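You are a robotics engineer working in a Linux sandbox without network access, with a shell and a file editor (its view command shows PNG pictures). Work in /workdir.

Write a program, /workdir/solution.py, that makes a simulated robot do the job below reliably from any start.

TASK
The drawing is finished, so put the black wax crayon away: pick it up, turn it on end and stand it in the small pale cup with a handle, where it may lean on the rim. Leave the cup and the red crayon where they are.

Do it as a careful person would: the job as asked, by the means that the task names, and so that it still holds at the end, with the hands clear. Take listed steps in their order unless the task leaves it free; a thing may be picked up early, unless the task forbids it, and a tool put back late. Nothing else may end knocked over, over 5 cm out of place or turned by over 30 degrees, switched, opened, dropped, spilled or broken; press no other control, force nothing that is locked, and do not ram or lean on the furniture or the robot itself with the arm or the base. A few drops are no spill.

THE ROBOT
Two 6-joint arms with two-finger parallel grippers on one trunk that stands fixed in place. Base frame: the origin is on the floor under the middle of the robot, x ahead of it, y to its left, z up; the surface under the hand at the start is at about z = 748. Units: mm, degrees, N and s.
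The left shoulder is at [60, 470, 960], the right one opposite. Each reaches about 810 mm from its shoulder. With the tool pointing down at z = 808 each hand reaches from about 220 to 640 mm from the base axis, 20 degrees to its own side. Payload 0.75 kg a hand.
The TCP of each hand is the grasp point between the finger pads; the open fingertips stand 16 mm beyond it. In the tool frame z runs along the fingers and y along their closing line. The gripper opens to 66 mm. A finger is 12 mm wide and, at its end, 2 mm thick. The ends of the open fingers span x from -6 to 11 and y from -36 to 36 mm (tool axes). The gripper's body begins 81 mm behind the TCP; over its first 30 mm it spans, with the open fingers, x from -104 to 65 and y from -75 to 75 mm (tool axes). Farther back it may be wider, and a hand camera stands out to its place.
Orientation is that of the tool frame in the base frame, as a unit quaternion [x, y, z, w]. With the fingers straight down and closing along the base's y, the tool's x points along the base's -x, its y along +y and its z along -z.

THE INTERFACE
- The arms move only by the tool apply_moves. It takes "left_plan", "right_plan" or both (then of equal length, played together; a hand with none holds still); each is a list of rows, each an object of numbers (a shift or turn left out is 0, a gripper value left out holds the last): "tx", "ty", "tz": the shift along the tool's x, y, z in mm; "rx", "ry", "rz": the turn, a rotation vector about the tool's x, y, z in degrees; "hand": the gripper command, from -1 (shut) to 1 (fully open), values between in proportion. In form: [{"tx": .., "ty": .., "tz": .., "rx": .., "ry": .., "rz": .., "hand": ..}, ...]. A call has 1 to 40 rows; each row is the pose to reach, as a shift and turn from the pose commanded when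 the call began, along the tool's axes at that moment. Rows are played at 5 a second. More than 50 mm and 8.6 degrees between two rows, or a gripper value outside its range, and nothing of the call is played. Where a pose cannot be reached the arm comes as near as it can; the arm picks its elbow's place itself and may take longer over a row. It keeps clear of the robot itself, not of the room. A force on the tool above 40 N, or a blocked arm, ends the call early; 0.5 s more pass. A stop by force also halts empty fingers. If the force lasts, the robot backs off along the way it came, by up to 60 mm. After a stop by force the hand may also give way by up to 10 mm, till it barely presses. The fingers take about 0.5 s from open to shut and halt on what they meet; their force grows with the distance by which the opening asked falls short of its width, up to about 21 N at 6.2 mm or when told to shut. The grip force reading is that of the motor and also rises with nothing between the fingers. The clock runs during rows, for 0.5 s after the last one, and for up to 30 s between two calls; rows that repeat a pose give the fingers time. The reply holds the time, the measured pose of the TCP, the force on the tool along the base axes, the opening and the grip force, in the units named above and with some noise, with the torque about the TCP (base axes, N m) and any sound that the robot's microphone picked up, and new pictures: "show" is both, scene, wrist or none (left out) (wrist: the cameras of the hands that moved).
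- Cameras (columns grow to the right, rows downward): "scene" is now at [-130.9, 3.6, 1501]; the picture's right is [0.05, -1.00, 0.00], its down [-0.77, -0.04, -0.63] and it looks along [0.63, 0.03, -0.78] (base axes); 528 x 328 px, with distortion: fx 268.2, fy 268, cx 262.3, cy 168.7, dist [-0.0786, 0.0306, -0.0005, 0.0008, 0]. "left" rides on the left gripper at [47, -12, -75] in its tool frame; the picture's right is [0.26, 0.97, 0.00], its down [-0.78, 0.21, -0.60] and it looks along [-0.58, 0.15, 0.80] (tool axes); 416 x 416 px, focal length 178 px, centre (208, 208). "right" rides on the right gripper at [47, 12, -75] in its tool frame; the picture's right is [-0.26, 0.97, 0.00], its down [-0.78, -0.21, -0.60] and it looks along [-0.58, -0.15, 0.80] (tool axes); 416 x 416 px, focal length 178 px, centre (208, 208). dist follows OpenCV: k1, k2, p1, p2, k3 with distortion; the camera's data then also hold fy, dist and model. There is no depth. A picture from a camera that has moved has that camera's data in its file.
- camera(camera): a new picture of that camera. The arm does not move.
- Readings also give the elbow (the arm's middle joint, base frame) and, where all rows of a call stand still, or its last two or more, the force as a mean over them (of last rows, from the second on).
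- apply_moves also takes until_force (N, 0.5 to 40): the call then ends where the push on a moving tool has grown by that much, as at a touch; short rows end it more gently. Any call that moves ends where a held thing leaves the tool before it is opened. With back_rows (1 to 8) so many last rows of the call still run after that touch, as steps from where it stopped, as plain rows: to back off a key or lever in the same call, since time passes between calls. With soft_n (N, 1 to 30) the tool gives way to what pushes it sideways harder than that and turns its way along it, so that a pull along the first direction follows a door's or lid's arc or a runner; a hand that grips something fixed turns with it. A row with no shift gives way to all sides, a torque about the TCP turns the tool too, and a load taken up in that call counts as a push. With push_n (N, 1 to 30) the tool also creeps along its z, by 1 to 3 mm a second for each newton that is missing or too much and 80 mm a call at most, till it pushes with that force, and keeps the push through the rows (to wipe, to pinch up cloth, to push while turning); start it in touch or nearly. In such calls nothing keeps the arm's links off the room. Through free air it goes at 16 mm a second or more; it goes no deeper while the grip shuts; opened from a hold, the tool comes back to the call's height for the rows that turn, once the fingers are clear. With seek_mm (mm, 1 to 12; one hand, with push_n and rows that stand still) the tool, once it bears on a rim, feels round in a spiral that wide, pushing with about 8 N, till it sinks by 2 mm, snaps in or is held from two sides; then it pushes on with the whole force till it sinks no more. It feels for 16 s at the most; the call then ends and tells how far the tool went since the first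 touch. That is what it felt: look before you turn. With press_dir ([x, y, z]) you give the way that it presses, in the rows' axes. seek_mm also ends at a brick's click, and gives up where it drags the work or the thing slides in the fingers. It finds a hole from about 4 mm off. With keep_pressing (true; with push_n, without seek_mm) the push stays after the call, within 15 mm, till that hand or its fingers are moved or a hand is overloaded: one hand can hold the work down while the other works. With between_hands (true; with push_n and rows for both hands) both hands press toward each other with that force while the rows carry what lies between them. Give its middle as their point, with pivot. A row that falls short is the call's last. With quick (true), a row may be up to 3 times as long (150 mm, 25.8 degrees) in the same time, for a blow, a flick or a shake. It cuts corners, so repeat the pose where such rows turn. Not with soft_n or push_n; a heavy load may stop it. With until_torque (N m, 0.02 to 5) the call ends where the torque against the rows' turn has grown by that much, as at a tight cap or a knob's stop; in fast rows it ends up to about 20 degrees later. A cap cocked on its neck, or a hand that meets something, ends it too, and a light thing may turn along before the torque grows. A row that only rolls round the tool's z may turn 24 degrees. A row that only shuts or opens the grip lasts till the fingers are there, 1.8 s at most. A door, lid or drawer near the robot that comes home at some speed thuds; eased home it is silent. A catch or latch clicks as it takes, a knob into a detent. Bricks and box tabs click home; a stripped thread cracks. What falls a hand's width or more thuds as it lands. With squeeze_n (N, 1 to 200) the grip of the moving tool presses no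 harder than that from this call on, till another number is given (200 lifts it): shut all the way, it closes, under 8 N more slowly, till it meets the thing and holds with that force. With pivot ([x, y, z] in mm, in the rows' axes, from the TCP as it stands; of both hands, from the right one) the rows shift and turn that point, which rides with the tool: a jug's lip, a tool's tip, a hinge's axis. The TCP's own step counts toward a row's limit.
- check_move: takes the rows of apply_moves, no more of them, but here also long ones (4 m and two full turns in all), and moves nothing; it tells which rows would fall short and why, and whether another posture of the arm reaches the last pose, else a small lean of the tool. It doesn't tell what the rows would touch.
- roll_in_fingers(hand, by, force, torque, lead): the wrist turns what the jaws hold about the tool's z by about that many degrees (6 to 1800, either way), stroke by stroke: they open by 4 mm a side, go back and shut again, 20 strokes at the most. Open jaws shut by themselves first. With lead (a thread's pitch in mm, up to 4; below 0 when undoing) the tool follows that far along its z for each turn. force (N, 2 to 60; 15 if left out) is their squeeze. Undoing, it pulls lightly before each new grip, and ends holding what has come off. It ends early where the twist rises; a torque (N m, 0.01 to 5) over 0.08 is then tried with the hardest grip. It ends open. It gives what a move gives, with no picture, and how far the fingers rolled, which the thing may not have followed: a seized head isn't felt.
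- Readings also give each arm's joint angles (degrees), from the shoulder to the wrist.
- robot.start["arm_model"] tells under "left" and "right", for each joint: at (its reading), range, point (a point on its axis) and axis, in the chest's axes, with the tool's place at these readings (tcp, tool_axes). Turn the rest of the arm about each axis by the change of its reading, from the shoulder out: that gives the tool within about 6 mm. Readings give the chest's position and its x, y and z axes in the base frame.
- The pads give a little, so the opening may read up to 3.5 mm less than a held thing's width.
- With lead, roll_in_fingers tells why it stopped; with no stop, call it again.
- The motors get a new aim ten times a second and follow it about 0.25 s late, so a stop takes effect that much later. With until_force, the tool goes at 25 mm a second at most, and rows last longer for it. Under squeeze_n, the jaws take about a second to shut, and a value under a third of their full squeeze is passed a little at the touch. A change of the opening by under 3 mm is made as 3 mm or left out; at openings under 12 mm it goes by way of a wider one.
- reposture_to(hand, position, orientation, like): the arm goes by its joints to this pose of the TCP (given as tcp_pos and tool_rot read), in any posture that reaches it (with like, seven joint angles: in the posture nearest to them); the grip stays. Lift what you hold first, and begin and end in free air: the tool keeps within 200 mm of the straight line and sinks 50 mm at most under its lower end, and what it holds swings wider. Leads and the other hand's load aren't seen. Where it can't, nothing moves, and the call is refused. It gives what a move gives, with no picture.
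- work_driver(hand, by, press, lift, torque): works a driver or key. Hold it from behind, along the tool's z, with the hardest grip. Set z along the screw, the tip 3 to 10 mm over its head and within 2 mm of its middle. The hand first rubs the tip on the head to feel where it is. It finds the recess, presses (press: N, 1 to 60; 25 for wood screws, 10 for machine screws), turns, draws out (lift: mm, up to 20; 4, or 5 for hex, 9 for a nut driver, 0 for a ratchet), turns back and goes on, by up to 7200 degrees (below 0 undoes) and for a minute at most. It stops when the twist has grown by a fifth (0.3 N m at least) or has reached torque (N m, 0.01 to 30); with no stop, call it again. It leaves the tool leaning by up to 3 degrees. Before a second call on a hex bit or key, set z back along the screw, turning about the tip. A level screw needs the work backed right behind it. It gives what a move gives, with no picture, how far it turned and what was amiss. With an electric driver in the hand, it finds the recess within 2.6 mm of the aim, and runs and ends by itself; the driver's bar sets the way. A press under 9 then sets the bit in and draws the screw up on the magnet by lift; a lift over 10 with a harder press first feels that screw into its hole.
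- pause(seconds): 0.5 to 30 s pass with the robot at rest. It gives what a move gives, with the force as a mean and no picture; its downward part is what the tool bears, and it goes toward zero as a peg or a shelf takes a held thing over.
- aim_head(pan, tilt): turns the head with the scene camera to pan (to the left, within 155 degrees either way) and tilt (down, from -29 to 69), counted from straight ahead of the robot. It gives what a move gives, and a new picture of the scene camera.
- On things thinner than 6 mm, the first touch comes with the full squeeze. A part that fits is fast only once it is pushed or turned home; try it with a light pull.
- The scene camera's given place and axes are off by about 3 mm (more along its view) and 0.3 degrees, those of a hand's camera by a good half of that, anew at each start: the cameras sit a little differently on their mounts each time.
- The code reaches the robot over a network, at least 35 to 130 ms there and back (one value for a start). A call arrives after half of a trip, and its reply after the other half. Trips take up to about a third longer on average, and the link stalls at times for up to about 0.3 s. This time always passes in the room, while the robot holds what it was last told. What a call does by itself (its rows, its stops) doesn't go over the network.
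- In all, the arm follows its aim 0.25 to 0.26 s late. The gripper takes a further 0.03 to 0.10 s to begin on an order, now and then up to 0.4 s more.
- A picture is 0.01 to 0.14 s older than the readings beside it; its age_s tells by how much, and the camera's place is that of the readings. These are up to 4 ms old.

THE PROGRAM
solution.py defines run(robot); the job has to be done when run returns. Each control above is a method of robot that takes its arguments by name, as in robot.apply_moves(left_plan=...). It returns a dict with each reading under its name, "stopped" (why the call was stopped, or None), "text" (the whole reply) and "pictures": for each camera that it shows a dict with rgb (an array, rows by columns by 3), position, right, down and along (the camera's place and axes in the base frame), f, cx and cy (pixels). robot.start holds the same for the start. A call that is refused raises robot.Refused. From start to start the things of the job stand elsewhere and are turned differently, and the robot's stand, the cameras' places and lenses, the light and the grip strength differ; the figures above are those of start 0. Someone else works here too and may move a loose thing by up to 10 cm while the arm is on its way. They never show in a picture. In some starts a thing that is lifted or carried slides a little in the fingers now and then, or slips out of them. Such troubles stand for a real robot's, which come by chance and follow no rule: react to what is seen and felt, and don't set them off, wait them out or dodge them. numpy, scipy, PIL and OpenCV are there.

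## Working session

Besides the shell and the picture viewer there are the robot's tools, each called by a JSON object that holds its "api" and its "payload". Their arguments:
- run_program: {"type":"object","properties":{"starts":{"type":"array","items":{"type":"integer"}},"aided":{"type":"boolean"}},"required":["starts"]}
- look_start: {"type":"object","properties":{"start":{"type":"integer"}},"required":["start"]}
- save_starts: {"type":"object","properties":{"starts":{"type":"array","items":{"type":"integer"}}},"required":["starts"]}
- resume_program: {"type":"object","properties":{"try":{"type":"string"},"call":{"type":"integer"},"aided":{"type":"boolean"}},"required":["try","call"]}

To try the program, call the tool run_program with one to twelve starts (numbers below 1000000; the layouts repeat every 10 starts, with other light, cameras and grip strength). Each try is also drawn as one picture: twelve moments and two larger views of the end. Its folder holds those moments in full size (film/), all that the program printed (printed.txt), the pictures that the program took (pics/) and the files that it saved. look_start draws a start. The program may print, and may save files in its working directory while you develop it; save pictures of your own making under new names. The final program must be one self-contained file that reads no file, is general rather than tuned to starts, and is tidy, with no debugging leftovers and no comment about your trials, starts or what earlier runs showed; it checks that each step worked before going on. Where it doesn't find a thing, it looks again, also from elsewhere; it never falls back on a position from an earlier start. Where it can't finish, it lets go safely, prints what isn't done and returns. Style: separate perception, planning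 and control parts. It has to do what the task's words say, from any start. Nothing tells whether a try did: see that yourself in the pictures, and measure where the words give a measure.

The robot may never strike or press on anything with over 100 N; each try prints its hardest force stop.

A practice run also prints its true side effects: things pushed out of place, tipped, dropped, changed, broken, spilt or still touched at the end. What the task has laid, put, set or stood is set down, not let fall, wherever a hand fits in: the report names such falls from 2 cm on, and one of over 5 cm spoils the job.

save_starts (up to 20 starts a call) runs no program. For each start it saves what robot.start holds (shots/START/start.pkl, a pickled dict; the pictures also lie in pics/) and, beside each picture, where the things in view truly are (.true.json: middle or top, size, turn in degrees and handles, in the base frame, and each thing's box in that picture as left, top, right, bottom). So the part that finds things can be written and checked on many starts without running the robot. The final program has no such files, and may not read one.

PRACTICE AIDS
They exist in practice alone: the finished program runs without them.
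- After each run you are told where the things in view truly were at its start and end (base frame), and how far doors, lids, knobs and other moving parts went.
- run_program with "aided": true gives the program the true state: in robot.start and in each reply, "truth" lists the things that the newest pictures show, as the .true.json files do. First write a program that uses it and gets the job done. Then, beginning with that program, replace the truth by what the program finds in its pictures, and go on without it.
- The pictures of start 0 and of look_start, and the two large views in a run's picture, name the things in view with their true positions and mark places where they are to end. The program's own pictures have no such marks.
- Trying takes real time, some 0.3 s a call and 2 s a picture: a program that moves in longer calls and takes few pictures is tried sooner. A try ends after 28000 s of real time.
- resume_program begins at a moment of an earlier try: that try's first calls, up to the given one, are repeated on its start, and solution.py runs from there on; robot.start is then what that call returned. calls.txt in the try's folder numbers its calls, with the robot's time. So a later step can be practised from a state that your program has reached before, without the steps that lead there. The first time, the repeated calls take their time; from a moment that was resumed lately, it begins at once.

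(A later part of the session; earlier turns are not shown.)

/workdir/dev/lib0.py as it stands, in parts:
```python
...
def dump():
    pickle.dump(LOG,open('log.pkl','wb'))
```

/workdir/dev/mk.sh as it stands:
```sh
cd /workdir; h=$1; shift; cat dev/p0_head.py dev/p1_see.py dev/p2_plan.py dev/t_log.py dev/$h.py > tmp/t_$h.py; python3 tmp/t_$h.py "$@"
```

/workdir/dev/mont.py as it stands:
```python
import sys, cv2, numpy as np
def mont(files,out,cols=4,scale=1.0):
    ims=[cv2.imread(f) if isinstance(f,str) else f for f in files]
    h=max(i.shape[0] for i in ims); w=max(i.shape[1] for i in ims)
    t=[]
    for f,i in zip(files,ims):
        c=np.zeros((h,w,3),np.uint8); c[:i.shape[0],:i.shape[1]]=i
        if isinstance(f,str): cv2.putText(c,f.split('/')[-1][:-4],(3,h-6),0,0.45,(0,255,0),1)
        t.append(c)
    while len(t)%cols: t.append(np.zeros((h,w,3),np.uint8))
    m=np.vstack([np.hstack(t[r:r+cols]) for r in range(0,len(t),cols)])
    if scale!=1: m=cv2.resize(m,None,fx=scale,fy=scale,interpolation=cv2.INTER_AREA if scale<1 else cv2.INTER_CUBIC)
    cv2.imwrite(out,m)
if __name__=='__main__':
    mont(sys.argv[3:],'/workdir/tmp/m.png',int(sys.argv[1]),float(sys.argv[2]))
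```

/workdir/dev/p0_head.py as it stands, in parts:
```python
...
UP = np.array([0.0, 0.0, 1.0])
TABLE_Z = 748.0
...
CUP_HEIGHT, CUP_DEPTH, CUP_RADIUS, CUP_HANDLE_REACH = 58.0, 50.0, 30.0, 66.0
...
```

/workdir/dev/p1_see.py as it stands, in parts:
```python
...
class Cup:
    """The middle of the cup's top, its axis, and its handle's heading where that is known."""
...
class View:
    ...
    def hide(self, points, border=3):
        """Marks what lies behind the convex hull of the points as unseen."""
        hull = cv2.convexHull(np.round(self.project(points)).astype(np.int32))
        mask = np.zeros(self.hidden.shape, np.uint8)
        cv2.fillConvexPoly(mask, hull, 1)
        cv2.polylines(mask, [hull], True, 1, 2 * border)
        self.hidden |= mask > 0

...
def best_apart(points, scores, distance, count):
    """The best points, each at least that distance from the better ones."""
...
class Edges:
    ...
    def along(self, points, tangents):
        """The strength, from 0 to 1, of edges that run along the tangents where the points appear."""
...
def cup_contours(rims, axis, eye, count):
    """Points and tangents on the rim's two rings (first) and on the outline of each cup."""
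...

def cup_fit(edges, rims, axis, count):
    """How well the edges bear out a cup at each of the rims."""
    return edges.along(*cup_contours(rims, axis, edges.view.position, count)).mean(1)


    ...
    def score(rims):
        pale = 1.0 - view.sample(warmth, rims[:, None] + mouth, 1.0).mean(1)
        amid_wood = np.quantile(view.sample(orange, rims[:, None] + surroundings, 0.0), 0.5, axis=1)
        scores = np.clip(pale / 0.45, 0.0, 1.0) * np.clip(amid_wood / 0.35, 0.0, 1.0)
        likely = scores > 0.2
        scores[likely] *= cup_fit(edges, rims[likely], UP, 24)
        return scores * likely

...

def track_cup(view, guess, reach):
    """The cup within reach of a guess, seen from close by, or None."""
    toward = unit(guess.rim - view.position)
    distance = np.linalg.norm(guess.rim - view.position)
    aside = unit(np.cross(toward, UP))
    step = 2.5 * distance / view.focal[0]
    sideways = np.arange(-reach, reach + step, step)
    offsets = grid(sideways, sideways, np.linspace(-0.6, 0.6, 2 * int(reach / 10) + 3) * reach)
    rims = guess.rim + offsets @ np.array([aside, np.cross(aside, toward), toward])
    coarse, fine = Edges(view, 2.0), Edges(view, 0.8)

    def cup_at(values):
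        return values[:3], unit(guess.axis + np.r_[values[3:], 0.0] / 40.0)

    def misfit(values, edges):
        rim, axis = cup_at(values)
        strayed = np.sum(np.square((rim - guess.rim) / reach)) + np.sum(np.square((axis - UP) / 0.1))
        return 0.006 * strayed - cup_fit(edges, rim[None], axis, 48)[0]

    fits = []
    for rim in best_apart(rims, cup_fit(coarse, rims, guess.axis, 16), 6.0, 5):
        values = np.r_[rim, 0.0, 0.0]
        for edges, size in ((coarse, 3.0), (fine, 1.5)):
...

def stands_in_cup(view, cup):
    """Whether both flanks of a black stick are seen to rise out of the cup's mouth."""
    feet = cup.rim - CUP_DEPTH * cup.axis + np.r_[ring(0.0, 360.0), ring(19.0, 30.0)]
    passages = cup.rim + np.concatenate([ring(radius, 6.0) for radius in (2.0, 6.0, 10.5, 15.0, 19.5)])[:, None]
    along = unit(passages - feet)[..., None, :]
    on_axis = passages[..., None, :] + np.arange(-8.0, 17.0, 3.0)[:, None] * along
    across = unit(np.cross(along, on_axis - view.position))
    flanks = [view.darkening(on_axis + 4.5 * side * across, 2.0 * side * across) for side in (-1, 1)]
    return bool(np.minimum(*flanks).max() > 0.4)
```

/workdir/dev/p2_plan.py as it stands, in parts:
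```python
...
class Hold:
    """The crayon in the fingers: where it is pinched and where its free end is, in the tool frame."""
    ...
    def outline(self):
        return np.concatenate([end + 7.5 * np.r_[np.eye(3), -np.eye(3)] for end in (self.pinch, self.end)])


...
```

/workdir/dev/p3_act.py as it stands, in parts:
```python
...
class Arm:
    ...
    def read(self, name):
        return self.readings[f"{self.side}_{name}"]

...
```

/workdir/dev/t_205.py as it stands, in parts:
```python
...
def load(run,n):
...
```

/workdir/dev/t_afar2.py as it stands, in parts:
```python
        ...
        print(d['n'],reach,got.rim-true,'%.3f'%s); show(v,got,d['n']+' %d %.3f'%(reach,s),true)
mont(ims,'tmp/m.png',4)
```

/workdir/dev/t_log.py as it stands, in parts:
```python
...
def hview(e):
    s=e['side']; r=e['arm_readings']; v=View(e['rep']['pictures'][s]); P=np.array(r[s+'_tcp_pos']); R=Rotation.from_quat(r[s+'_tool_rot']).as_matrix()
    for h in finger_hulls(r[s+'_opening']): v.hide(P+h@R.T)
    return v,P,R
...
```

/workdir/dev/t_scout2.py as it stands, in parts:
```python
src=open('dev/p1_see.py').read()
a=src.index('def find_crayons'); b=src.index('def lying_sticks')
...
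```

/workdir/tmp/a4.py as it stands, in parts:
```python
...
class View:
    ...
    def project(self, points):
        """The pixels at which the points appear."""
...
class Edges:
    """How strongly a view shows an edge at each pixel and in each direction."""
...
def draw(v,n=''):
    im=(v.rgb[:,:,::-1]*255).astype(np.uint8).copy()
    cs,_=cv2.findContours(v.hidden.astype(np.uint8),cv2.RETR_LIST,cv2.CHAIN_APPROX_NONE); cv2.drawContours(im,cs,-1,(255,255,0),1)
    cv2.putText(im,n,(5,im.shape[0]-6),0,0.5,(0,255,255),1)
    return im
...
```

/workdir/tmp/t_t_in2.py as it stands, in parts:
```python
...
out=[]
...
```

```bash
cd /workdir && cp dev/p1_see.py dev/p1_see_v030.py && cp dev/p2_plan.py dev/p2_plan_v030.py && cp dev/p3_act.py dev/p3_act_v030.py && python3 - <<'EOF'
s=open('dev/p1_see.py').read()
old=s[s.index("def track_cup("):s.index("def stands_in_cup(")]
open('dev/old_track_cup.py','w').write(old.replace("def track_cup(","def track_cup_old("))
s=s.replace('''def cup_fit(edges, rims, axis, count):
    """How well the edges bear out a cup at each of the rims."""
    return edges.along(*cup_contours(rims, axis, edges.view.position, count)).mean(1)
''','''def cup_fit(edges, rims, axis, count, outline_weight=1.0):
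    """How well the edges bear out a cup at each of the rims."""
    support = edges.along(*cup_contours(rims, axis, edges.view.position, count))
    return np.average(support, 1, np.where(np.arange(support.shape[1]) < 2 * count, 1.0, outline_weight))
''')
s=s.replace('''    """The cup within reach of a guess, seen from close by, or None."""
''','''    """The cup within reach of a guess, seen from close by, or None.

    The rim's inner edges alone would also fit a cup farther off; its outline and its known height tell against that.
    """
''')
s=s.replace('''    def misfit(values, edges):
        rim, axis = cup_at(values)
        strayed = np.sum(np.square((rim - guess.rim) / reach)) + np.sum(np.square((axis - UP) / 0.1))
        return 0.006 * strayed - cup_fit(edges, rim[None], axis, 48)[0]

    fits = []
    for rim in best_apart(rims, cup_fit(coarse, rims, guess.axis, 16), 6.0, 5):
''','''    def score(edges, rims, axis, count):
        strayed = np.c_[(rims - guess.rim) / reach, (rims[:, 2] - TABLE_Z - CUP_HEIGHT) / 8.0]
        doubt = np.square(strayed).sum(1) + np.square((axis - UP) / 0.1).sum()
        return cup_fit(edges, rims, axis, count, outline_weight=2.0) - 0.006 * doubt

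    def misfit(values, edges):
        rim, axis = cup_at(values)
        return -score(edges, rim[None], axis, 48)[0]

    fits = []
    for rim in best_apart(rims, score(coarse, rims, guess.axis, 16), 6.0, 5):
''')
open('dev/p1_see.py','w').write(s)
EOF
cat > dev/t_seq.py <<'EOF'
exec(open('dev/old_track_cup.py').read())
D=pickle.load(open('tmp/steer.pkl','rb'))
def hv(d):
    v,P,R=hview(d); h=Hold(*d['hold']); v.hide(P+h.outline()@R.T,2); return v
part=int(sys.argv[1]); out=[]; seq=-1
for i,d in enumerate(D):
    if d['stage'] is None: seq+=1; ok=d['true'] is not None and not d['n'].startswith(('021/59','017/62')) and seq%2==part
    if not ok: continue
    if d['stage'] is None: a=b=Cup(np.r_[d['true']['top'][:2],806.],UP); true=a.rim
    if d['true'] is not None: true=np.r_[d['true']['top'][:2],806.]
    reach={None:45.,'beside':25.,'inside':15.,'deep':12.,1:25.,2:15.,3:15.,4:12.}[d['stage']]
    v=hv(d); a1=track_cup_old(v,a,reach); b1=track_cup(v,b,reach)
    out.append((d['n'],d['stage'],a1 and a1.rim-true,b1 and b1.rim-true,d['aim']))
    a,b=a1 or a,b1 or b
pickle.dump(out,open('tmp/seq%d.pkl'%part,'wb'))
EOF
cat dev/p0_head.py dev/p1_see.py dev/p2_plan.py dev/t_log.py dev/t_seq.py > tmp/seq.py
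export OMP_NUM_THREADS=1
time (python3 tmp/seq.py 0 & python3 tmp/seq.py 1; wait)
cat > dev/e_seq.py <<'EOF'
import pickle,numpy as np
np.set_printoptions(precision=1,suppress=True,linewidth=200)
O=pickle.load(open('tmp/seq0.pkl','rb'))+pickle.load(open('tmp/seq1.pkl','rb'))
for st in (None,1,'beside',2,3,'inside',4,'deep'):
    S=[o for o in O if o[1]==st]; G=[o for o in S if o[2] is not None and o[3] is not None]
    A=np.array([o[2] for o in G]); B=np.array([o[3] for o in G])
    print(st,len(S),'none',sum(o[2] is None for o in S),sum(o[3] is None for o in S),'old',A.mean(0),A.std(0),'new',B.mean(0),B.std(0),'diff',np.linalg.norm(A-B,axis=1).mean().round(1))
    for o in S:
        if (o[2] is None)!=(o[3] is None) or (o[2] is not None and np.linalg.norm(o[2]-o[3])>(12 if st is None else 5)): print('    ',*o[:4])
EOF
python3 dev/e_seq.py
```

```text
None 102 none 0 0 old [ 6.  -2.4  3.1] [ 9.5 11.2  8. ] new [ 4.8 -3.5  3.5] [ 8.  10.7  5.5] diff 3.6
     013/49:50 None [ 25.8  -6.9 -10.2] [ 11.4 -22.2   1. ]
     017/56:28 None [11.7  0.1 -4.1] [ 1.8 -8.7  2.4]
     020/72:34 None [14.5  2.1 11.7] [ 11.3 -12.8   2.9]
     024/125:164 None [ 47.2  11.8 -12.1] [25.4 -7.4  2.2]
     013/47:39 None [ 6.6 12.6 -8.8] [-4.1  0.4  1.4]
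     021/46:36 None [-18.5 -12.3 -25.5] [-16.8  15.6  -9.8]
     024/126:25 None [ 27.5   6.7 -16.1] [11.4 -4.5 -6.2]
     030/142:51 None [ 21.7  37.8 -28.3] [-3.3  9.  -2.6]
1 71 none 0 0 old [ 4.5 -2.3  1.9] [7.8 8.7 5.7] new [ 4.7 -2.6  1.6] [7.8 8.6 5.1] diff 1.3
     017/64:36 1 [13.9  4.9 -3.1] [12.3 -2.1  1. ]
     020/105:27 1 [11.6  6.5 11.3] [11.6  1.6  8.4]
     021/48:46 1 [ 1.7 -6.   5.6] [4.6 2.1 1.2]
     017/55:26 1 [11.8  0.5 11.3] [14.9 -5.9  7.1]
beside 33 none 0 0 old [ 5.3 -1.3  2.8] [8.1 8.8 5.5] new [ 5.3 -1.1  2.2] [7.8 9.1 4.7] diff 1.9
     025/123:37 beside [ 7.  -1.3 11.8] [5.5 8.3 2.5]
     030/142:54 beside [ 4.1 11.8 -5.7] [-0.7 10.9 -0. ]
2 65 none 2 2 old [ 4.5 -3.   2.6] [7.  8.5 4.8] new [ 4.5 -3.1  2.2] [7.2 8.7 4.2] diff 1.8
     020/105:29 2 [ 9.5  6.8 10.8] [13.4 -3.5  5.7]
     017/55:32 2 [11.8 -3.5 10.9] [14.8 -9.7  6.9]
     017/55:34 2 [12.6 -6.5  8.5] [ 15.1 -16.3   3.4]
     020/108:31 2 [-4.3 -4.8 -3.9] [-5.3  1.  -1.5]
3 74 none 0 0 old [ 5.4 -3.7  2.8] [7.4 8.9 4. ] new [ 5.5 -3.7  2.7] [7.5 8.8 4. ] diff 0.4
inside 21 none 0 0 old [ 5.4 -1.2  4. ] [8.  6.3 4.1] new [ 5.6 -1.3  3.8] [8.1 6.2 4. ] diff 0.5
4 55 none 0 0 old [ 5.6 -3.5  2.1] [7.3 8.  3.9] new [ 5.6 -3.5  2. ] [7.3 8.  3.9] diff 0.4
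deep 20 none 0 0 old [ 5.2 -1.2  3.9] [7.7 6.2 3.7] new [ 5.5 -0.9  3.7] [8.1 5.8 3.9] diff 0.7
     024/129:40 deep [ 16.8 -13.1  -1.8] [19.1 -8.7 -3.1]
real	5m35.556s
user	10m17.393s
sys	0m21.114s
```

```bash
cd /workdir && cat >> dev/e_seq.py <<'EOF'
print()
for key in ('025/123','020/105','017/55','017/64','020/108','024/129'):
    for o in O:
        if o[0].startswith(key+':'): print(*o[:4])
# consistency of the last sighting before entry with the first one inside
dd=[]
for a,b in zip(O,O[1:]):
    if b[1] in (3,'inside') and a[1] in (1,2,'beside') and a[0].split(':')[0]==b[0].split(':')[0] and all(x is not None for x in (*a[2:4],*b[2:4])):
        dd.append((a[1]==2,np.linalg.norm((a[2]-b[2])[:2]),np.linalg.norm((a[3]-b[3])[:2])))
dd=np.array(dd)
for k in (0,1):
    q=dd[dd[:,0]==k]; print(k,len(q),q[:,1:].mean(0),np.sort(q[:,1])[-5:],np.sort(q[:,2])[-5:])
dd=[]
for i,a in enumerate(O):
    if a[1] in (1,'beside') and a[2] is not None:
        b=next((b for b in O[i:i+4] if b[1] in (3,'inside') and a[0].split(':')[0]==b[0].split(':')[0] and b[2] is not None),None)
        if b: dd.append((np.linalg.norm((a[2]-b[2])[:2]),np.linalg.norm((a[3]-b[3])[:2])))
dd=np.array(dd); print(len(dd),dd.mean(0),np.sort(dd[:,0])[-8:],np.sort(dd[:,1])[-8:])
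EOF
python3 dev/e_seq.py | sed -n '/^$/,$p'
```

```text
025/123:35 None [ 6.  -0.5 15.2] [ 5.8  0.4 14.2]
025/123:37 beside [ 7.  -1.3 11.8] [5.5 8.3 2.5]
025/123:40 inside [ 9.9 -4.4 11.4] [ 9.9 -4.4 11.6]
025/123:42 deep [11.2 -5.  11.1] [11.3 -4.6 11. ]
020/105:25 None [12.  -3.7  8.6] [12.4 -4.7  8. ]
020/105:27 1 [11.6  6.5 11.3] [11.6  1.6  8.4]
020/105:29 2 [ 9.5  6.8 10.8] [13.4 -3.5  5.7]
020/105:31 3 [10.5  4.5  8.2] [10.5  4.4  8.6]
020/105:33 3 [11.   4.3  7.7] [11.1  4.1  7.6]
020/105:35 4 [11.4  4.2  7.4] [11.5  3.9  7.2]
017/55:24 None [  9.5 -25.3   2.5] [  9.5 -27.4   1.6]
017/55:26 1 [11.8  0.5 11.3] [14.9 -5.9  7.1]
017/55:29 1 [12.4 -0.3 11.5] [13.2 -3.8  8.8]
017/55:32 2 [11.8 -3.5 10.9] [14.8 -9.7  6.9]
017/55:34 2 [12.6 -6.5  8.5] [ 15.1 -16.3   3.4]
017/55:37 3 [11.5  1.3 10. ] [13.7 -2.1  8. ]
017/55:41 3 [12.3  0.3  9.2] [12.4  0.   9. ]
017/55:43 4 [12.4  0.3  9.3] [12.5  0.2  9.2]
017/64:34 None [14.3  0.8  1.7] [14.3  0.3  1.9]
017/64:36 1 [13.9  4.9 -3.1] [12.3 -2.1  1. ]
017/64:38 2 [10.9  0.   0.1] [11.  -0.6  0.4]
017/64:40 3 [ 9.8 -5.2  1.8] [ 9.9 -5.1  1.8]
017/64:43 3 [10.9 -5.9  2. ] [11.  -5.4  1.8]
017/64:45 4 [11.2 -5.8  1.4] [11.2 -5.7  1.3]
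020/108:26 None [-6.6  5.9 -3.7] [-6.6  6.1 -3.6]
020/108:29 1 [-6.9  3.3 -1.7] [-6.9  3.  -1.9]
020/108:31 2 [-4.3 -4.8 -3.9] [-5.3  1.  -1.5]
020/108:34 2 [-3.6 -2.3 -4. ] [-3.7 -0.8 -2.9]
020/108:36 3 [-6.   0.2 -1.7] [-6.   0.1 -1.7]
020/108:40 3 [-6.2  0.1 -1.6] [-6.3  0.  -1.6]
020/108:42 4 [-6.7 -0.1 -1.7] [-6.7 -0.2 -1.8]
024/129:27 None [24.6 -4.8 -6.2] [24.  -5.4 -5.7]
024/129:30 beside [ 15.4 -14.   -1. ] [ 15.4 -13.7  -1.3]
024/129:33 beside [ 15.5 -14.   -2.2] [ 15.3 -14.1  -2.1]
024/129:38 inside [ 16.  -13.1  -1.6] [ 16.1 -12.9  -1.6]
024/129:40 deep [ 16.8 -13.1  -1.8] [19.1 -8.7 -3.1]
0 20 [2.4 3.1] [3.4 3.5 4.2 4.9 6.5] [ 3.7  3.7  4.6  6.8 13.5]
1 55 [3.4 3.9] [7.7 7.9 8.  8.9 8.9] [ 7.8  8.4  9.8 10.3 14.4]
89 [2.8 3.1] [ 5.9  6.3  6.5  7.4  7.6  9.3  9.3 10.9] [ 6.4  6.7  6.8  8.6  9.8 10.1 10.4 13.5]
```

```bash
cd /workdir && python3 - <<'EOF'
s=open('dev/p1_see.py').read()
s=s.replace('''        strayed = np.c_[(rims - guess.rim) / reach, (rims[:, 2] - TABLE_Z - CUP_HEIGHT) / 8.0]
        doubt = np.square(strayed).sum(1) + np.square((axis - UP) / 0.1).sum()
''','''        sunken = np.maximum(TABLE_Z + CUP_HEIGHT - rims[:, 2], 0.0) / 7.0
        doubt = np.square(np.c_[(rims - guess.rim) / reach, sunken]).sum(1) + np.square((axis - UP) / 0.1).sum()
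''')
open('dev/p1_see.py','w').write(s)
EOF
cat dev/p0_head.py dev/p1_see.py dev/p2_plan.py dev/t_log.py dev/t_seq.py > tmp/seq.py
export OMP_NUM_THREADS=1
time (python3 tmp/seq.py 0 & python3 tmp/seq.py 1; wait); python3 dev/e_seq.py
```

```text
None 102 none 0 0 old [ 6.  -2.4  3.1] [ 9.5 11.2  8. ] new [ 5.  -3.1  4.3] [ 7.9 10.3  6. ] diff 3.4
     013/49:50 None [ 25.8  -6.9 -10.2] [ 11.8 -21.7   0.6]
     017/56:28 None [11.7  0.1 -4.1] [ 1.9 -9.1  2.3]
     024/125:164 None [ 47.2  11.8 -12.1] [ 17.3 -14.5   7.1]
     013/47:39 None [ 6.6 12.6 -8.8] [-1.1  3.6 -1.2]
     017/55:24 None [  9.5 -25.3   2.5] [14.4 -6.4 11.4]
     021/46:36 None [-18.5 -12.3 -25.5] [-16.7  16.9  -9.2]
     024/126:25 None [ 27.5   6.7 -16.1] [ 9.9 -5.9 -4.9]
     030/142:51 None [ 21.7  37.8 -28.3] [-3.3  9.2 -2.5]
1 71 none 0 0 old [ 4.5 -2.3  1.9] [7.8 8.7 5.7] new [ 4.5 -2.5  1.8] [7.7 8.6 5.3] diff 1.0
     017/64:36 1 [13.9  4.9 -3.1] [12.6  0.  -0.6]
beside 33 none 0 0 old [ 5.3 -1.3  2.8] [8.1 8.8 5.5] new [ 5.2 -1.2  2.5] [7.8 9.1 4.7] diff 1.9
     029/205:88 beside [10.2  5.4 11.4] [10.1  1.1  8.6]
     025/123:37 beside [ 7.  -1.3 11.8] [5.4 7.6 3.8]
     030/142:54 beside [ 4.1 11.8 -5.7] [-0.9 10.8  0.2]
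2 65 none 2 2 old [ 4.5 -3.   2.6] [7.  8.5 4.8] new [ 4.4 -2.7  2.7] [7.2 8.4 4.5] diff 1.4
     020/72:41 2 [16.  -5.1  6.4] [15.9 -0.4  9.1]
     020/105:29 2 [ 9.5  6.8 10.8] [10.9  1.6  9.1]
     020/108:31 2 [-4.3 -4.8 -3.9] [-5.4  2.  -1.1]
     020/108:34 2 [-3.6 -2.3 -4. ] [-4.6  1.8 -1.2]
     021/46:44 2 [-12.9  -5.8 -11. ] [-17.    1.6  -7.6]
3 74 none 0 0 old [ 5.4 -3.7  2.8] [7.4 8.9 4. ] new [ 5.5 -3.6  2.7] [7.4 8.8 4. ] diff 0.4
     021/48:51 3 [ 0.8 -7.1  4.7] [ 1.7 -1.3  2.7]
inside 21 none 0 0 old [ 5.4 -1.2  4. ] [8.  6.3 4.1] new [ 5.5 -1.3  3.8] [8.1 6.3 4. ] diff 0.5
4 55 none 0 0 old [ 5.6 -3.5  2.1] [7.3 8.  3.9] new [ 5.6 -3.5  2.1] [7.3 8.  3.9] diff 0.3
deep 20 none 0 0 old [ 5.2 -1.2  3.9] [7.7 6.2 3.7] new [ 5.5 -1.   3.8] [8.  5.9 3.9] diff 0.5

025/123:35 None [ 6.  -0.5 15.2] [ 5.9 -0.2 14.9]
025/123:37 beside [ 7.  -1.3 11.8] [5.4 7.6 3.8]
025/123:40 inside [ 9.9 -4.4 11.4] [ 9.9 -4.2 11.2]
025/123:42 deep [11.2 -5.  11.1] [11.2 -4.9 10.9]
020/105:25 None [12.  -3.7  8.6] [12.3 -3.8  8.5]
020/105:27 1 [11.6  6.5 11.3] [11.4  3.1  9.5]
020/105:29 2 [ 9.5  6.8 10.8] [10.9  1.6  9.1]
020/105:31 3 [10.5  4.5  8.2] [10.5  4.3  8.1]
020/105:33 3 [11.   4.3  7.7] [11.1  4.   7.6]
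020/105:35 4 [11.4  4.2  7.4] [11.5  3.9  7.2]
017/55:24 None [  9.5 -25.3   2.5] [14.4 -6.4 11.4]
017/55:26 1 [11.8  0.5 11.3] [11.8  0.5 11.3]
017/55:29 1 [12.4 -0.3 11.5] [12.8 -2.  10.4]
017/55:32 2 [11.8 -3.5 10.9] [11.8 -3.3 10.9]
017/55:34 2 [12.6 -6.5  8.5] [12.6 -7.1  8.3]
017/55:37 3 [11.5  1.3 10. ] [11.7  1.1  9.9]
017/55:41 3 [12.3  0.3  9.2] [12.4  0.1  9.1]
017/55:43 4 [12.4  0.3  9.3] [12.4  0.2  9.2]
017/64:34 None [14.3  0.8  1.7] [14.4 -0.1  2.1]
017/64:36 1 [13.9  4.9 -3.1] [12.6  0.  -0.6]
017/64:38 2 [10.9  0.   0.1] [10.8 -0.5  0.1]
017/64:40 3 [ 9.8 -5.2  1.8] [ 9.8 -5.1  1.8]
017/64:43 3 [10.9 -5.9  2. ] [11.1 -5.4  1.8]
017/64:45 4 [11.2 -5.8  1.4] [11.2 -5.8  1.3]
020/108:26 None [-6.6  5.9 -3.7] [-6.5  6.3 -3.5]
020/108:29 1 [-6.9  3.3 -1.7] [-6.9  3.1 -1.8]
020/108:31 2 [-4.3 -4.8 -3.9] [-5.4  2.  -1.1]
020/108:34 2 [-3.6 -2.3 -4. ] [-4.6  1.8 -1.2]
020/108:36 3 [-6.   0.2 -1.7] [-6.   0.1 -1.6]
020/108:40 3 [-6.2  0.1 -1.6] [-6.2  0.  -1.6]
020/108:42 4 [-6.7 -0.1 -1.7] [-6.7 -0.3 -1.8]
024/129:27 None [24.6 -4.8 -6.2] [23.7 -6.1 -5.3]
024/129:30 beside [ 15.4 -14.   -1. ] [ 15.3 -14.   -0.9]
024/129:33 beside [ 15.5 -14.   -2.2] [ 15.3 -14.1  -2. ]
024/129:38 inside [ 16.  -13.1  -1.6] [ 16.1 -13.   -1.6]
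024/129:40 deep [ 16.8 -13.1  -1.8] [18.6 -9.9 -2.7]
0 20 [2.4 2.9] [3.4 3.5 4.2 4.9 6.5] [ 3.5  3.6  4.6  6.3 12.7]
1 55 [3.4 3.3] [7.7 7.9 8.  8.9 8.9] [6.5 7.6 8.2 9.  9.6]
89 [2.8 2.9] [ 5.9  6.3  6.5  7.4  7.6  9.3  9.3 10.9] [ 5.6  5.8  6.3  6.7  7.1  8.7 10.4 12.7]
real	5m40.670s
user	10m35.529s
sys	0m21.686s
```

```bash
cd /workdir && cat > dev/t_afar5.py <<'EOF'
exec(open('dev/old_track_cup.py').read())
D=pickle.load(open('tmp/steer.pkl','rb'))
def hv(d):
    v,P,R=hview(d); h=Hold(*d['hold']); v.hide(P+h.outline()@R.T,2); return v
ims=[]
def show(v,got,n):
    k=3
    im=cv2.resize(draw(v),None,fx=k,fy=k,interpolation=cv2.INTER_CUBIC)
    pts,_=cup_contours(got.rim[None],got.axis,v.position,48)
    q=v.project(pts[0])
    for x,y in np.round(q*k+(k-1)/2).astype(int): cv2.circle(im,(int(x),int(y)),1,(0,255,0),-1)
    c=(q.mean(0)*k).astype(int); x0=np.clip(c[0]-240,0,416*k-480); y0=np.clip(c[1]-240,0,416*k-480)
    im=im[y0:y0+480,x0:x0+480].copy(); cv2.putText(im,n,(5,470),0,0.6,(0,255,255),1); ims.append(im)
G={'025/123:37':((5.9,-.2,14.9),25.),'029/205:88':((10,3,10),25.),'024/129:40':((16.1,-13,-1.6),12.),'020/105:27':((12.3,-3.8,8.5),25.)}
for i,d in enumerate(D):
    if d['n'] not in G: continue
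    true=np.r_[(d['true'] or D[i-1]['true'])['top'][:2],806.]
    v=hv(d); fine=Edges(v,0.8)
    for f in (track_cup_old,track_cup):
        got=f(v,Cup(true+G[d['n']][0],UP),G[d['n']][1])
        s=[cup_fit(fine,got.rim[None],got.axis,48,w)[0] for w in (1,2)]
        print(d['n'],got.rim-true,got.axis*100,np.array(s)*100); show(v,got,d['n']+' %.3f %.3f'%tuple(s))
mont(ims,'tmp/m.png',4)
EOF
time sh dev/mk.sh t_afar5
```

```text
020/105:27 [11.4  6.  11. ] [  0.8   0.8 100. ] [38.3 34.7]
020/105:27 [11.4  3.   9.4] [ 2.   5.4 99.8] [38.2 35.1]
024/129:40 [ 16.9 -12.6  -1.7] [ 3.7  1.1 99.9] [44.7 42.3]
024/129:40 [ 16.8 -13.1  -1.8] [ 3.8 -0.5 99.9] [44.7 42.3]
025/123:37 [ 7.2 -1.1 11.5] [  3.   -0.6 100. ] [45.2 44. ]
025/123:37 [5.4 7.6 3.8] [ 1.4 -8.9 99.6] [45.4 44.9]
029/205:88 [10.2  5.4 11.4] [ 1.3  3.4 99.9] [43.1 38.4]
029/205:88 [10.2  4.4 11. ] [ 1.   4.7 99.9] [43.2 39.1]
real	0m6.825s
user	0m6.358s
sys	0m0.514s
```

View /workdir/tmp/m.png

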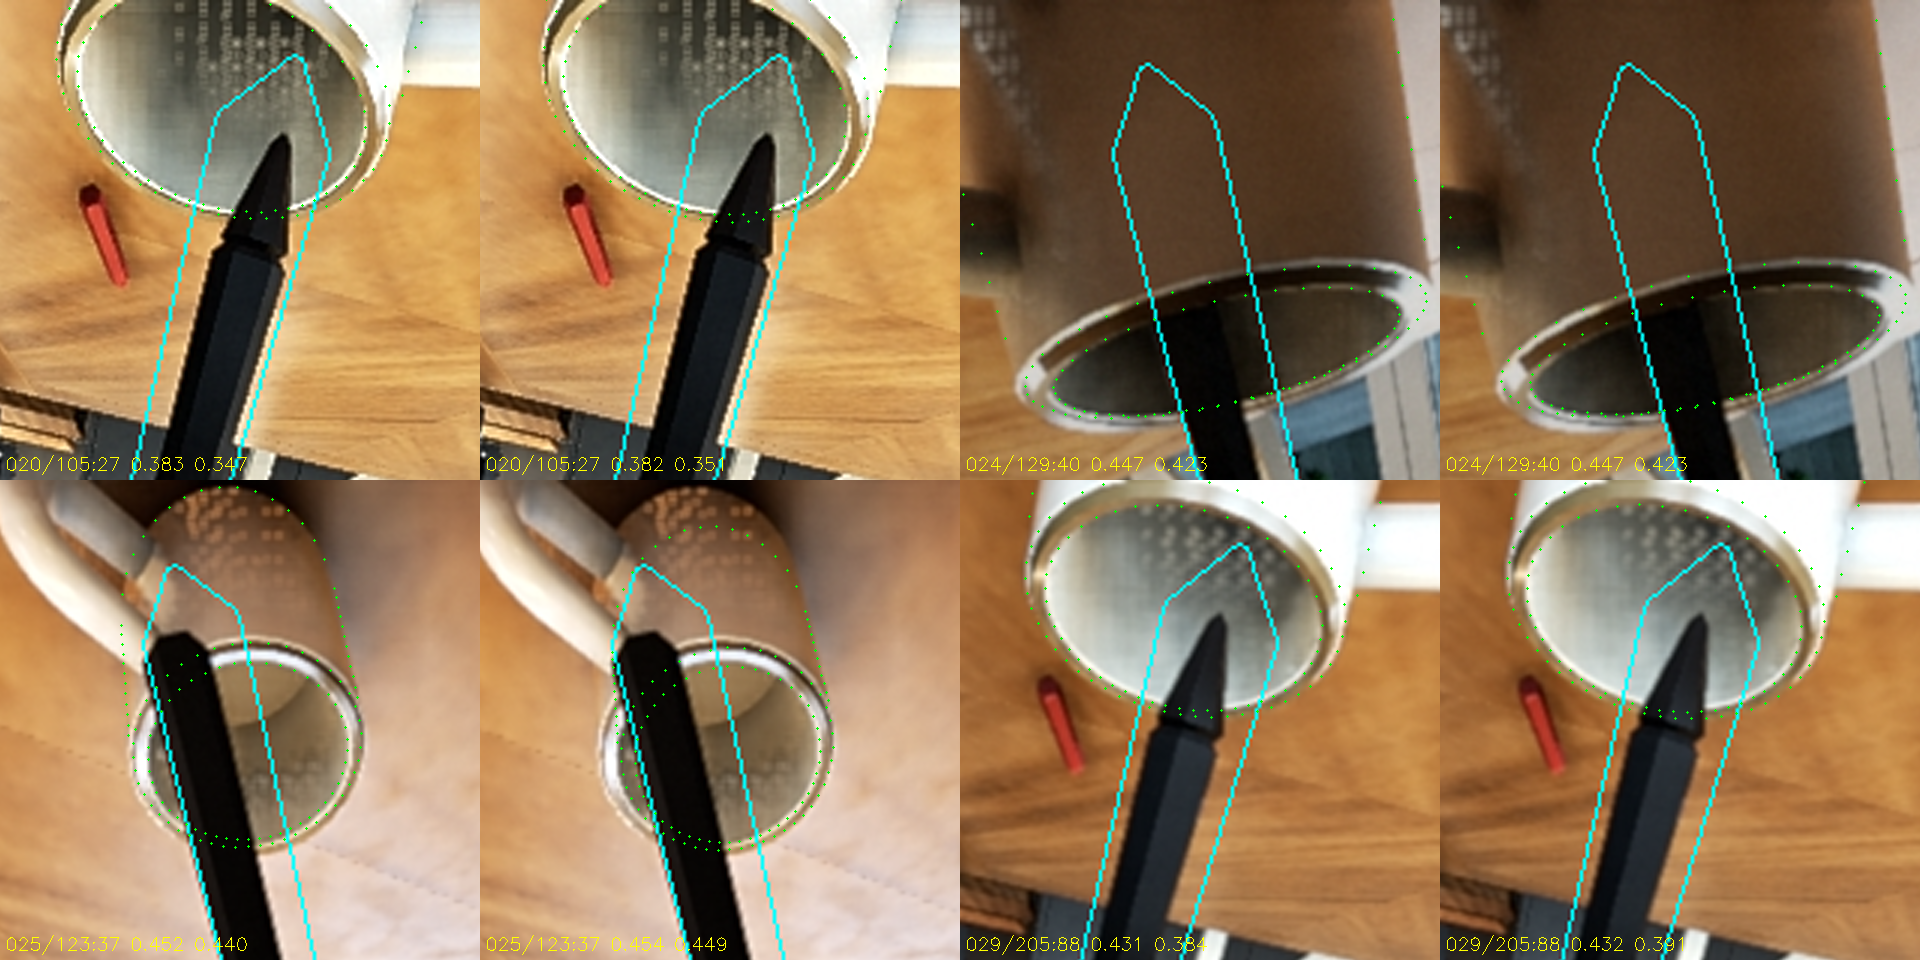

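```bash
cd /workdir && python3 - <<'EOF'
s=open('dev/p1_see.py').read()
s=s.replace('''        sunken = np.maximum(TABLE_Z + CUP_HEIGHT - rims[:, 2], 0.0) / 7.0
        doubt = np.square(np.c_[(rims - guess.rim) / reach, sunken]).sum(1) + np.square((axis - UP) / 0.1).sum()
''','''        strayed = (rims - guess.rim) / reach
        far_or_low = np.maximum(np.c_[3.0 * strayed @ toward, (TABLE_Z + CUP_HEIGHT - rims[:, 2]) / 8.0], 0.0)
        doubt = np.square(np.c_[strayed, far_or_low]).sum(1) + np.square((axis - UP) / 0.1).sum()
''')
s=s.replace("The rim's inner edges alone would also fit a cup farther off; its outline and its known height tell against that.","The rim's inner edges alone also fit a cup that is farther off and lower, so that takes more evidence.")
open('dev/p1_see.py','w').write(s)
EOF
cat dev/p0_head.py dev/p1_see.py dev/p2_plan.py dev/t_log.py dev/t_seq.py > tmp/seq.py
export OMP_NUM_THREADS=1
time (python3 tmp/seq.py 0 & python3 tmp/seq.py 1; wait); python3 dev/e_seq.py
```

```text
None 102 none 0 0 old [ 6.  -2.4  3.1] [ 9.5 11.2  8. ] new [ 4.9 -3.4  4.4] [ 7.9 10.3  6. ] diff 3.6
     013/49:50 None [ 25.8  -6.9 -10.2] [ 11.4 -22.    0.9]
     017/56:28 None [11.7  0.1 -4.1] [ 1.9 -9.1  2.3]
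     021/48:41 None [10.  18.2 -4.6] [4.9 2.4 2.8]
     024/125:164 None [ 47.2  11.8 -12.1] [ 13.9 -18.3   9.5]
     013/47:39 None [ 6.6 12.6 -8.8] [-4.9 -0.4  2.2]
     017/55:24 None [  9.5 -25.3   2.5] [14.5 -6.8 11.2]
     021/46:36 None [-18.5 -12.3 -25.5] [-16.8  15.6  -9.8]
     024/126:25 None [ 27.5   6.7 -16.1] [10.7 -5.2 -5.6]
     030/142:51 None [ 21.7  37.8 -28.3] [-3.4  8.9 -2.5]
1 71 none 0 0 old [ 4.5 -2.3  1.9] [7.8 8.7 5.7] new [ 4.4 -2.6  2.2] [7.7 8.5 5.4] diff 1.1
     013/49:53 1 [ 16.8 -11.8  -8.3] [ 13.8 -13.5  -4.3]
     017/64:36 1 [13.9  4.9 -3.1] [12.6 -0.6 -0.2]
beside 33 none 0 0 old [ 5.3 -1.3  2.8] [8.1 8.8 5.5] new [ 5.2 -1.8  3.4] [7.4 9.  5. ] diff 1.9
     024/125:167 beside [23.  -8.  -0.5] [19.9 -9.6  3.4]
     024/121:53 beside [-4.5  2.5  2.5] [ 0.7 -4.   8.5]
     030/142:54 beside [ 4.1 11.8 -5.7] [-1.  10.8  0.3]
2 65 none 2 2 old [ 4.5 -3.   2.6] [7.  8.5 4.8] new [ 4.1 -2.5  3.1] [6.9 8.3 4.7] diff 2.1
     020/72:41 2 [16.  -5.1  6.4] [15.5  1.5 10.2]
     020/105:29 2 [ 9.5  6.8 10.8] [10.9  1.8  9.8]
     021/48:48 2 [ 3.8 -1.   5. ] [ 1.5 -5.3  6.4]
     013/45:33 2 [13.5  1.3  9.5] [11.3  5.7 11.2]
     020/108:31 2 [-4.3 -4.8 -3.9] [-5.4  1.9 -1.2]
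     021/46:44 2 [-12.9  -5.8 -11. ] [-17.    1.3  -7.5]
3 74 none 0 0 old [ 5.4 -3.7  2.8] [7.4 8.9 4. ] new [ 5.4 -3.6  2.8] [7.4 8.9 4. ] diff 0.4
inside 21 none 0 0 old [ 5.4 -1.2  4. ] [8.  6.3 4.1] new [ 5.4 -1.3  4. ] [7.9 6.3 4. ] diff 0.3
4 55 none 0 0 old [ 5.6 -3.5  2.1] [7.3 8.  3.9] new [ 5.6 -3.5  2.1] [7.2 8.  3.9] diff 0.3
deep 20 none 0 0 old [ 5.2 -1.2  3.9] [7.7 6.2 3.7] new [ 5.4 -1.1  3.8] [7.9 6.1 3.8] diff 0.4

025/123:35 None [ 6.  -0.5 15.2] [ 5.9 -0.2 14.9]
025/123:37 beside [ 7.  -1.3 11.8] [ 7.1 -0.8 11. ]
025/123:40 inside [ 9.9 -4.4 11.4] [ 9.9 -4.3 11.3]
025/123:42 deep [11.2 -5.  11.1] [11.3 -4.7 11.3]
020/105:25 None [12.  -3.7  8.6] [12.3 -3.8  8.5]
020/105:27 1 [11.6  6.5 11.3] [11.4  3.1  9.5]
020/105:29 2 [ 9.5  6.8 10.8] [10.9  1.8  9.8]
020/105:31 3 [10.5  4.5  8.2] [10.4  4.5  8.2]
020/105:33 3 [11.   4.3  7.7] [11.   4.2  7.6]
020/105:35 4 [11.4  4.2  7.4] [11.4  4.1  7.3]
017/55:24 None [  9.5 -25.3   2.5] [14.5 -6.8 11.2]
017/55:26 1 [11.8  0.5 11.3] [11.8  0.6 11.4]
017/55:29 1 [12.4 -0.3 11.5] [12.5 -0.7 11.1]
017/55:32 2 [11.8 -3.5 10.9] [11.8 -2.2 11.5]
017/55:34 2 [12.6 -6.5  8.5] [10.3 -3.2 10.3]
017/55:37 3 [11.5  1.3 10. ] [11.6  1.1  9.9]
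017/55:41 3 [12.3  0.3  9.2] [12.4  0.1  9. ]
017/55:43 4 [12.4  0.3  9.3] [12.4  0.2  9.2]
017/64:34 None [14.3  0.8  1.7] [14.4 -0.1  2.1]
017/64:36 1 [13.9  4.9 -3.1] [12.6 -0.6 -0.2]
017/64:38 2 [10.9  0.   0.1] [11.  -0.9  0.6]
017/64:40 3 [ 9.8 -5.2  1.8] [ 9.8 -5.2  1.8]
017/64:43 3 [10.9 -5.9  2. ] [11.  -5.4  1.8]
017/64:45 4 [11.2 -5.8  1.4] [11.2 -5.8  1.3]
020/108:26 None [-6.6  5.9 -3.7] [-6.6  6.1 -3.6]
020/108:29 1 [-6.9  3.3 -1.7] [-6.9  3.1 -1.9]
020/108:31 2 [-4.3 -4.8 -3.9] [-5.4  1.9 -1.2]
020/108:34 2 [-3.6 -2.3 -4. ] [-4.7  1.5 -1.5]
020/108:36 3 [-6.   0.2 -1.7] [-6.   0.2 -1.6]
020/108:40 3 [-6.2  0.1 -1.6] [-6.3  0.  -1.6]
020/108:42 4 [-6.7 -0.1 -1.7] [-6.7 -0.2 -1.8]
024/129:27 None [24.6 -4.8 -6.2] [23.2 -6.7 -4.9]
024/129:30 beside [ 15.4 -14.   -1. ] [ 15.3 -14.1  -0.9]
024/129:33 beside [ 15.5 -14.   -2.2] [ 15.3 -14.1  -2.1]
024/129:38 inside [ 16.  -13.1  -1.6] [ 16.1 -12.9  -1.6]
024/129:40 deep [ 16.8 -13.1  -1.8] [ 16.8 -12.6  -1.8]
0 20 [2.4 2.4] [3.4 3.5 4.2 4.9 6.5] [3.3 3.4 4.1 4.5 6.8]
1 55 [3.4 2.9] [7.7 7.9 8.  8.9 8.9] [5.9 6.  6.6 6.6 9. ]
89 [2.8 2.7] [ 5.9  6.3  6.5  7.4  7.6  9.3  9.3 10.9] [ 5.5  6.4  6.5  6.5  6.8  7.5  8.9 10.3]
real	5m22.940s
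user	10m10.218s
sys	0m21.765s
```

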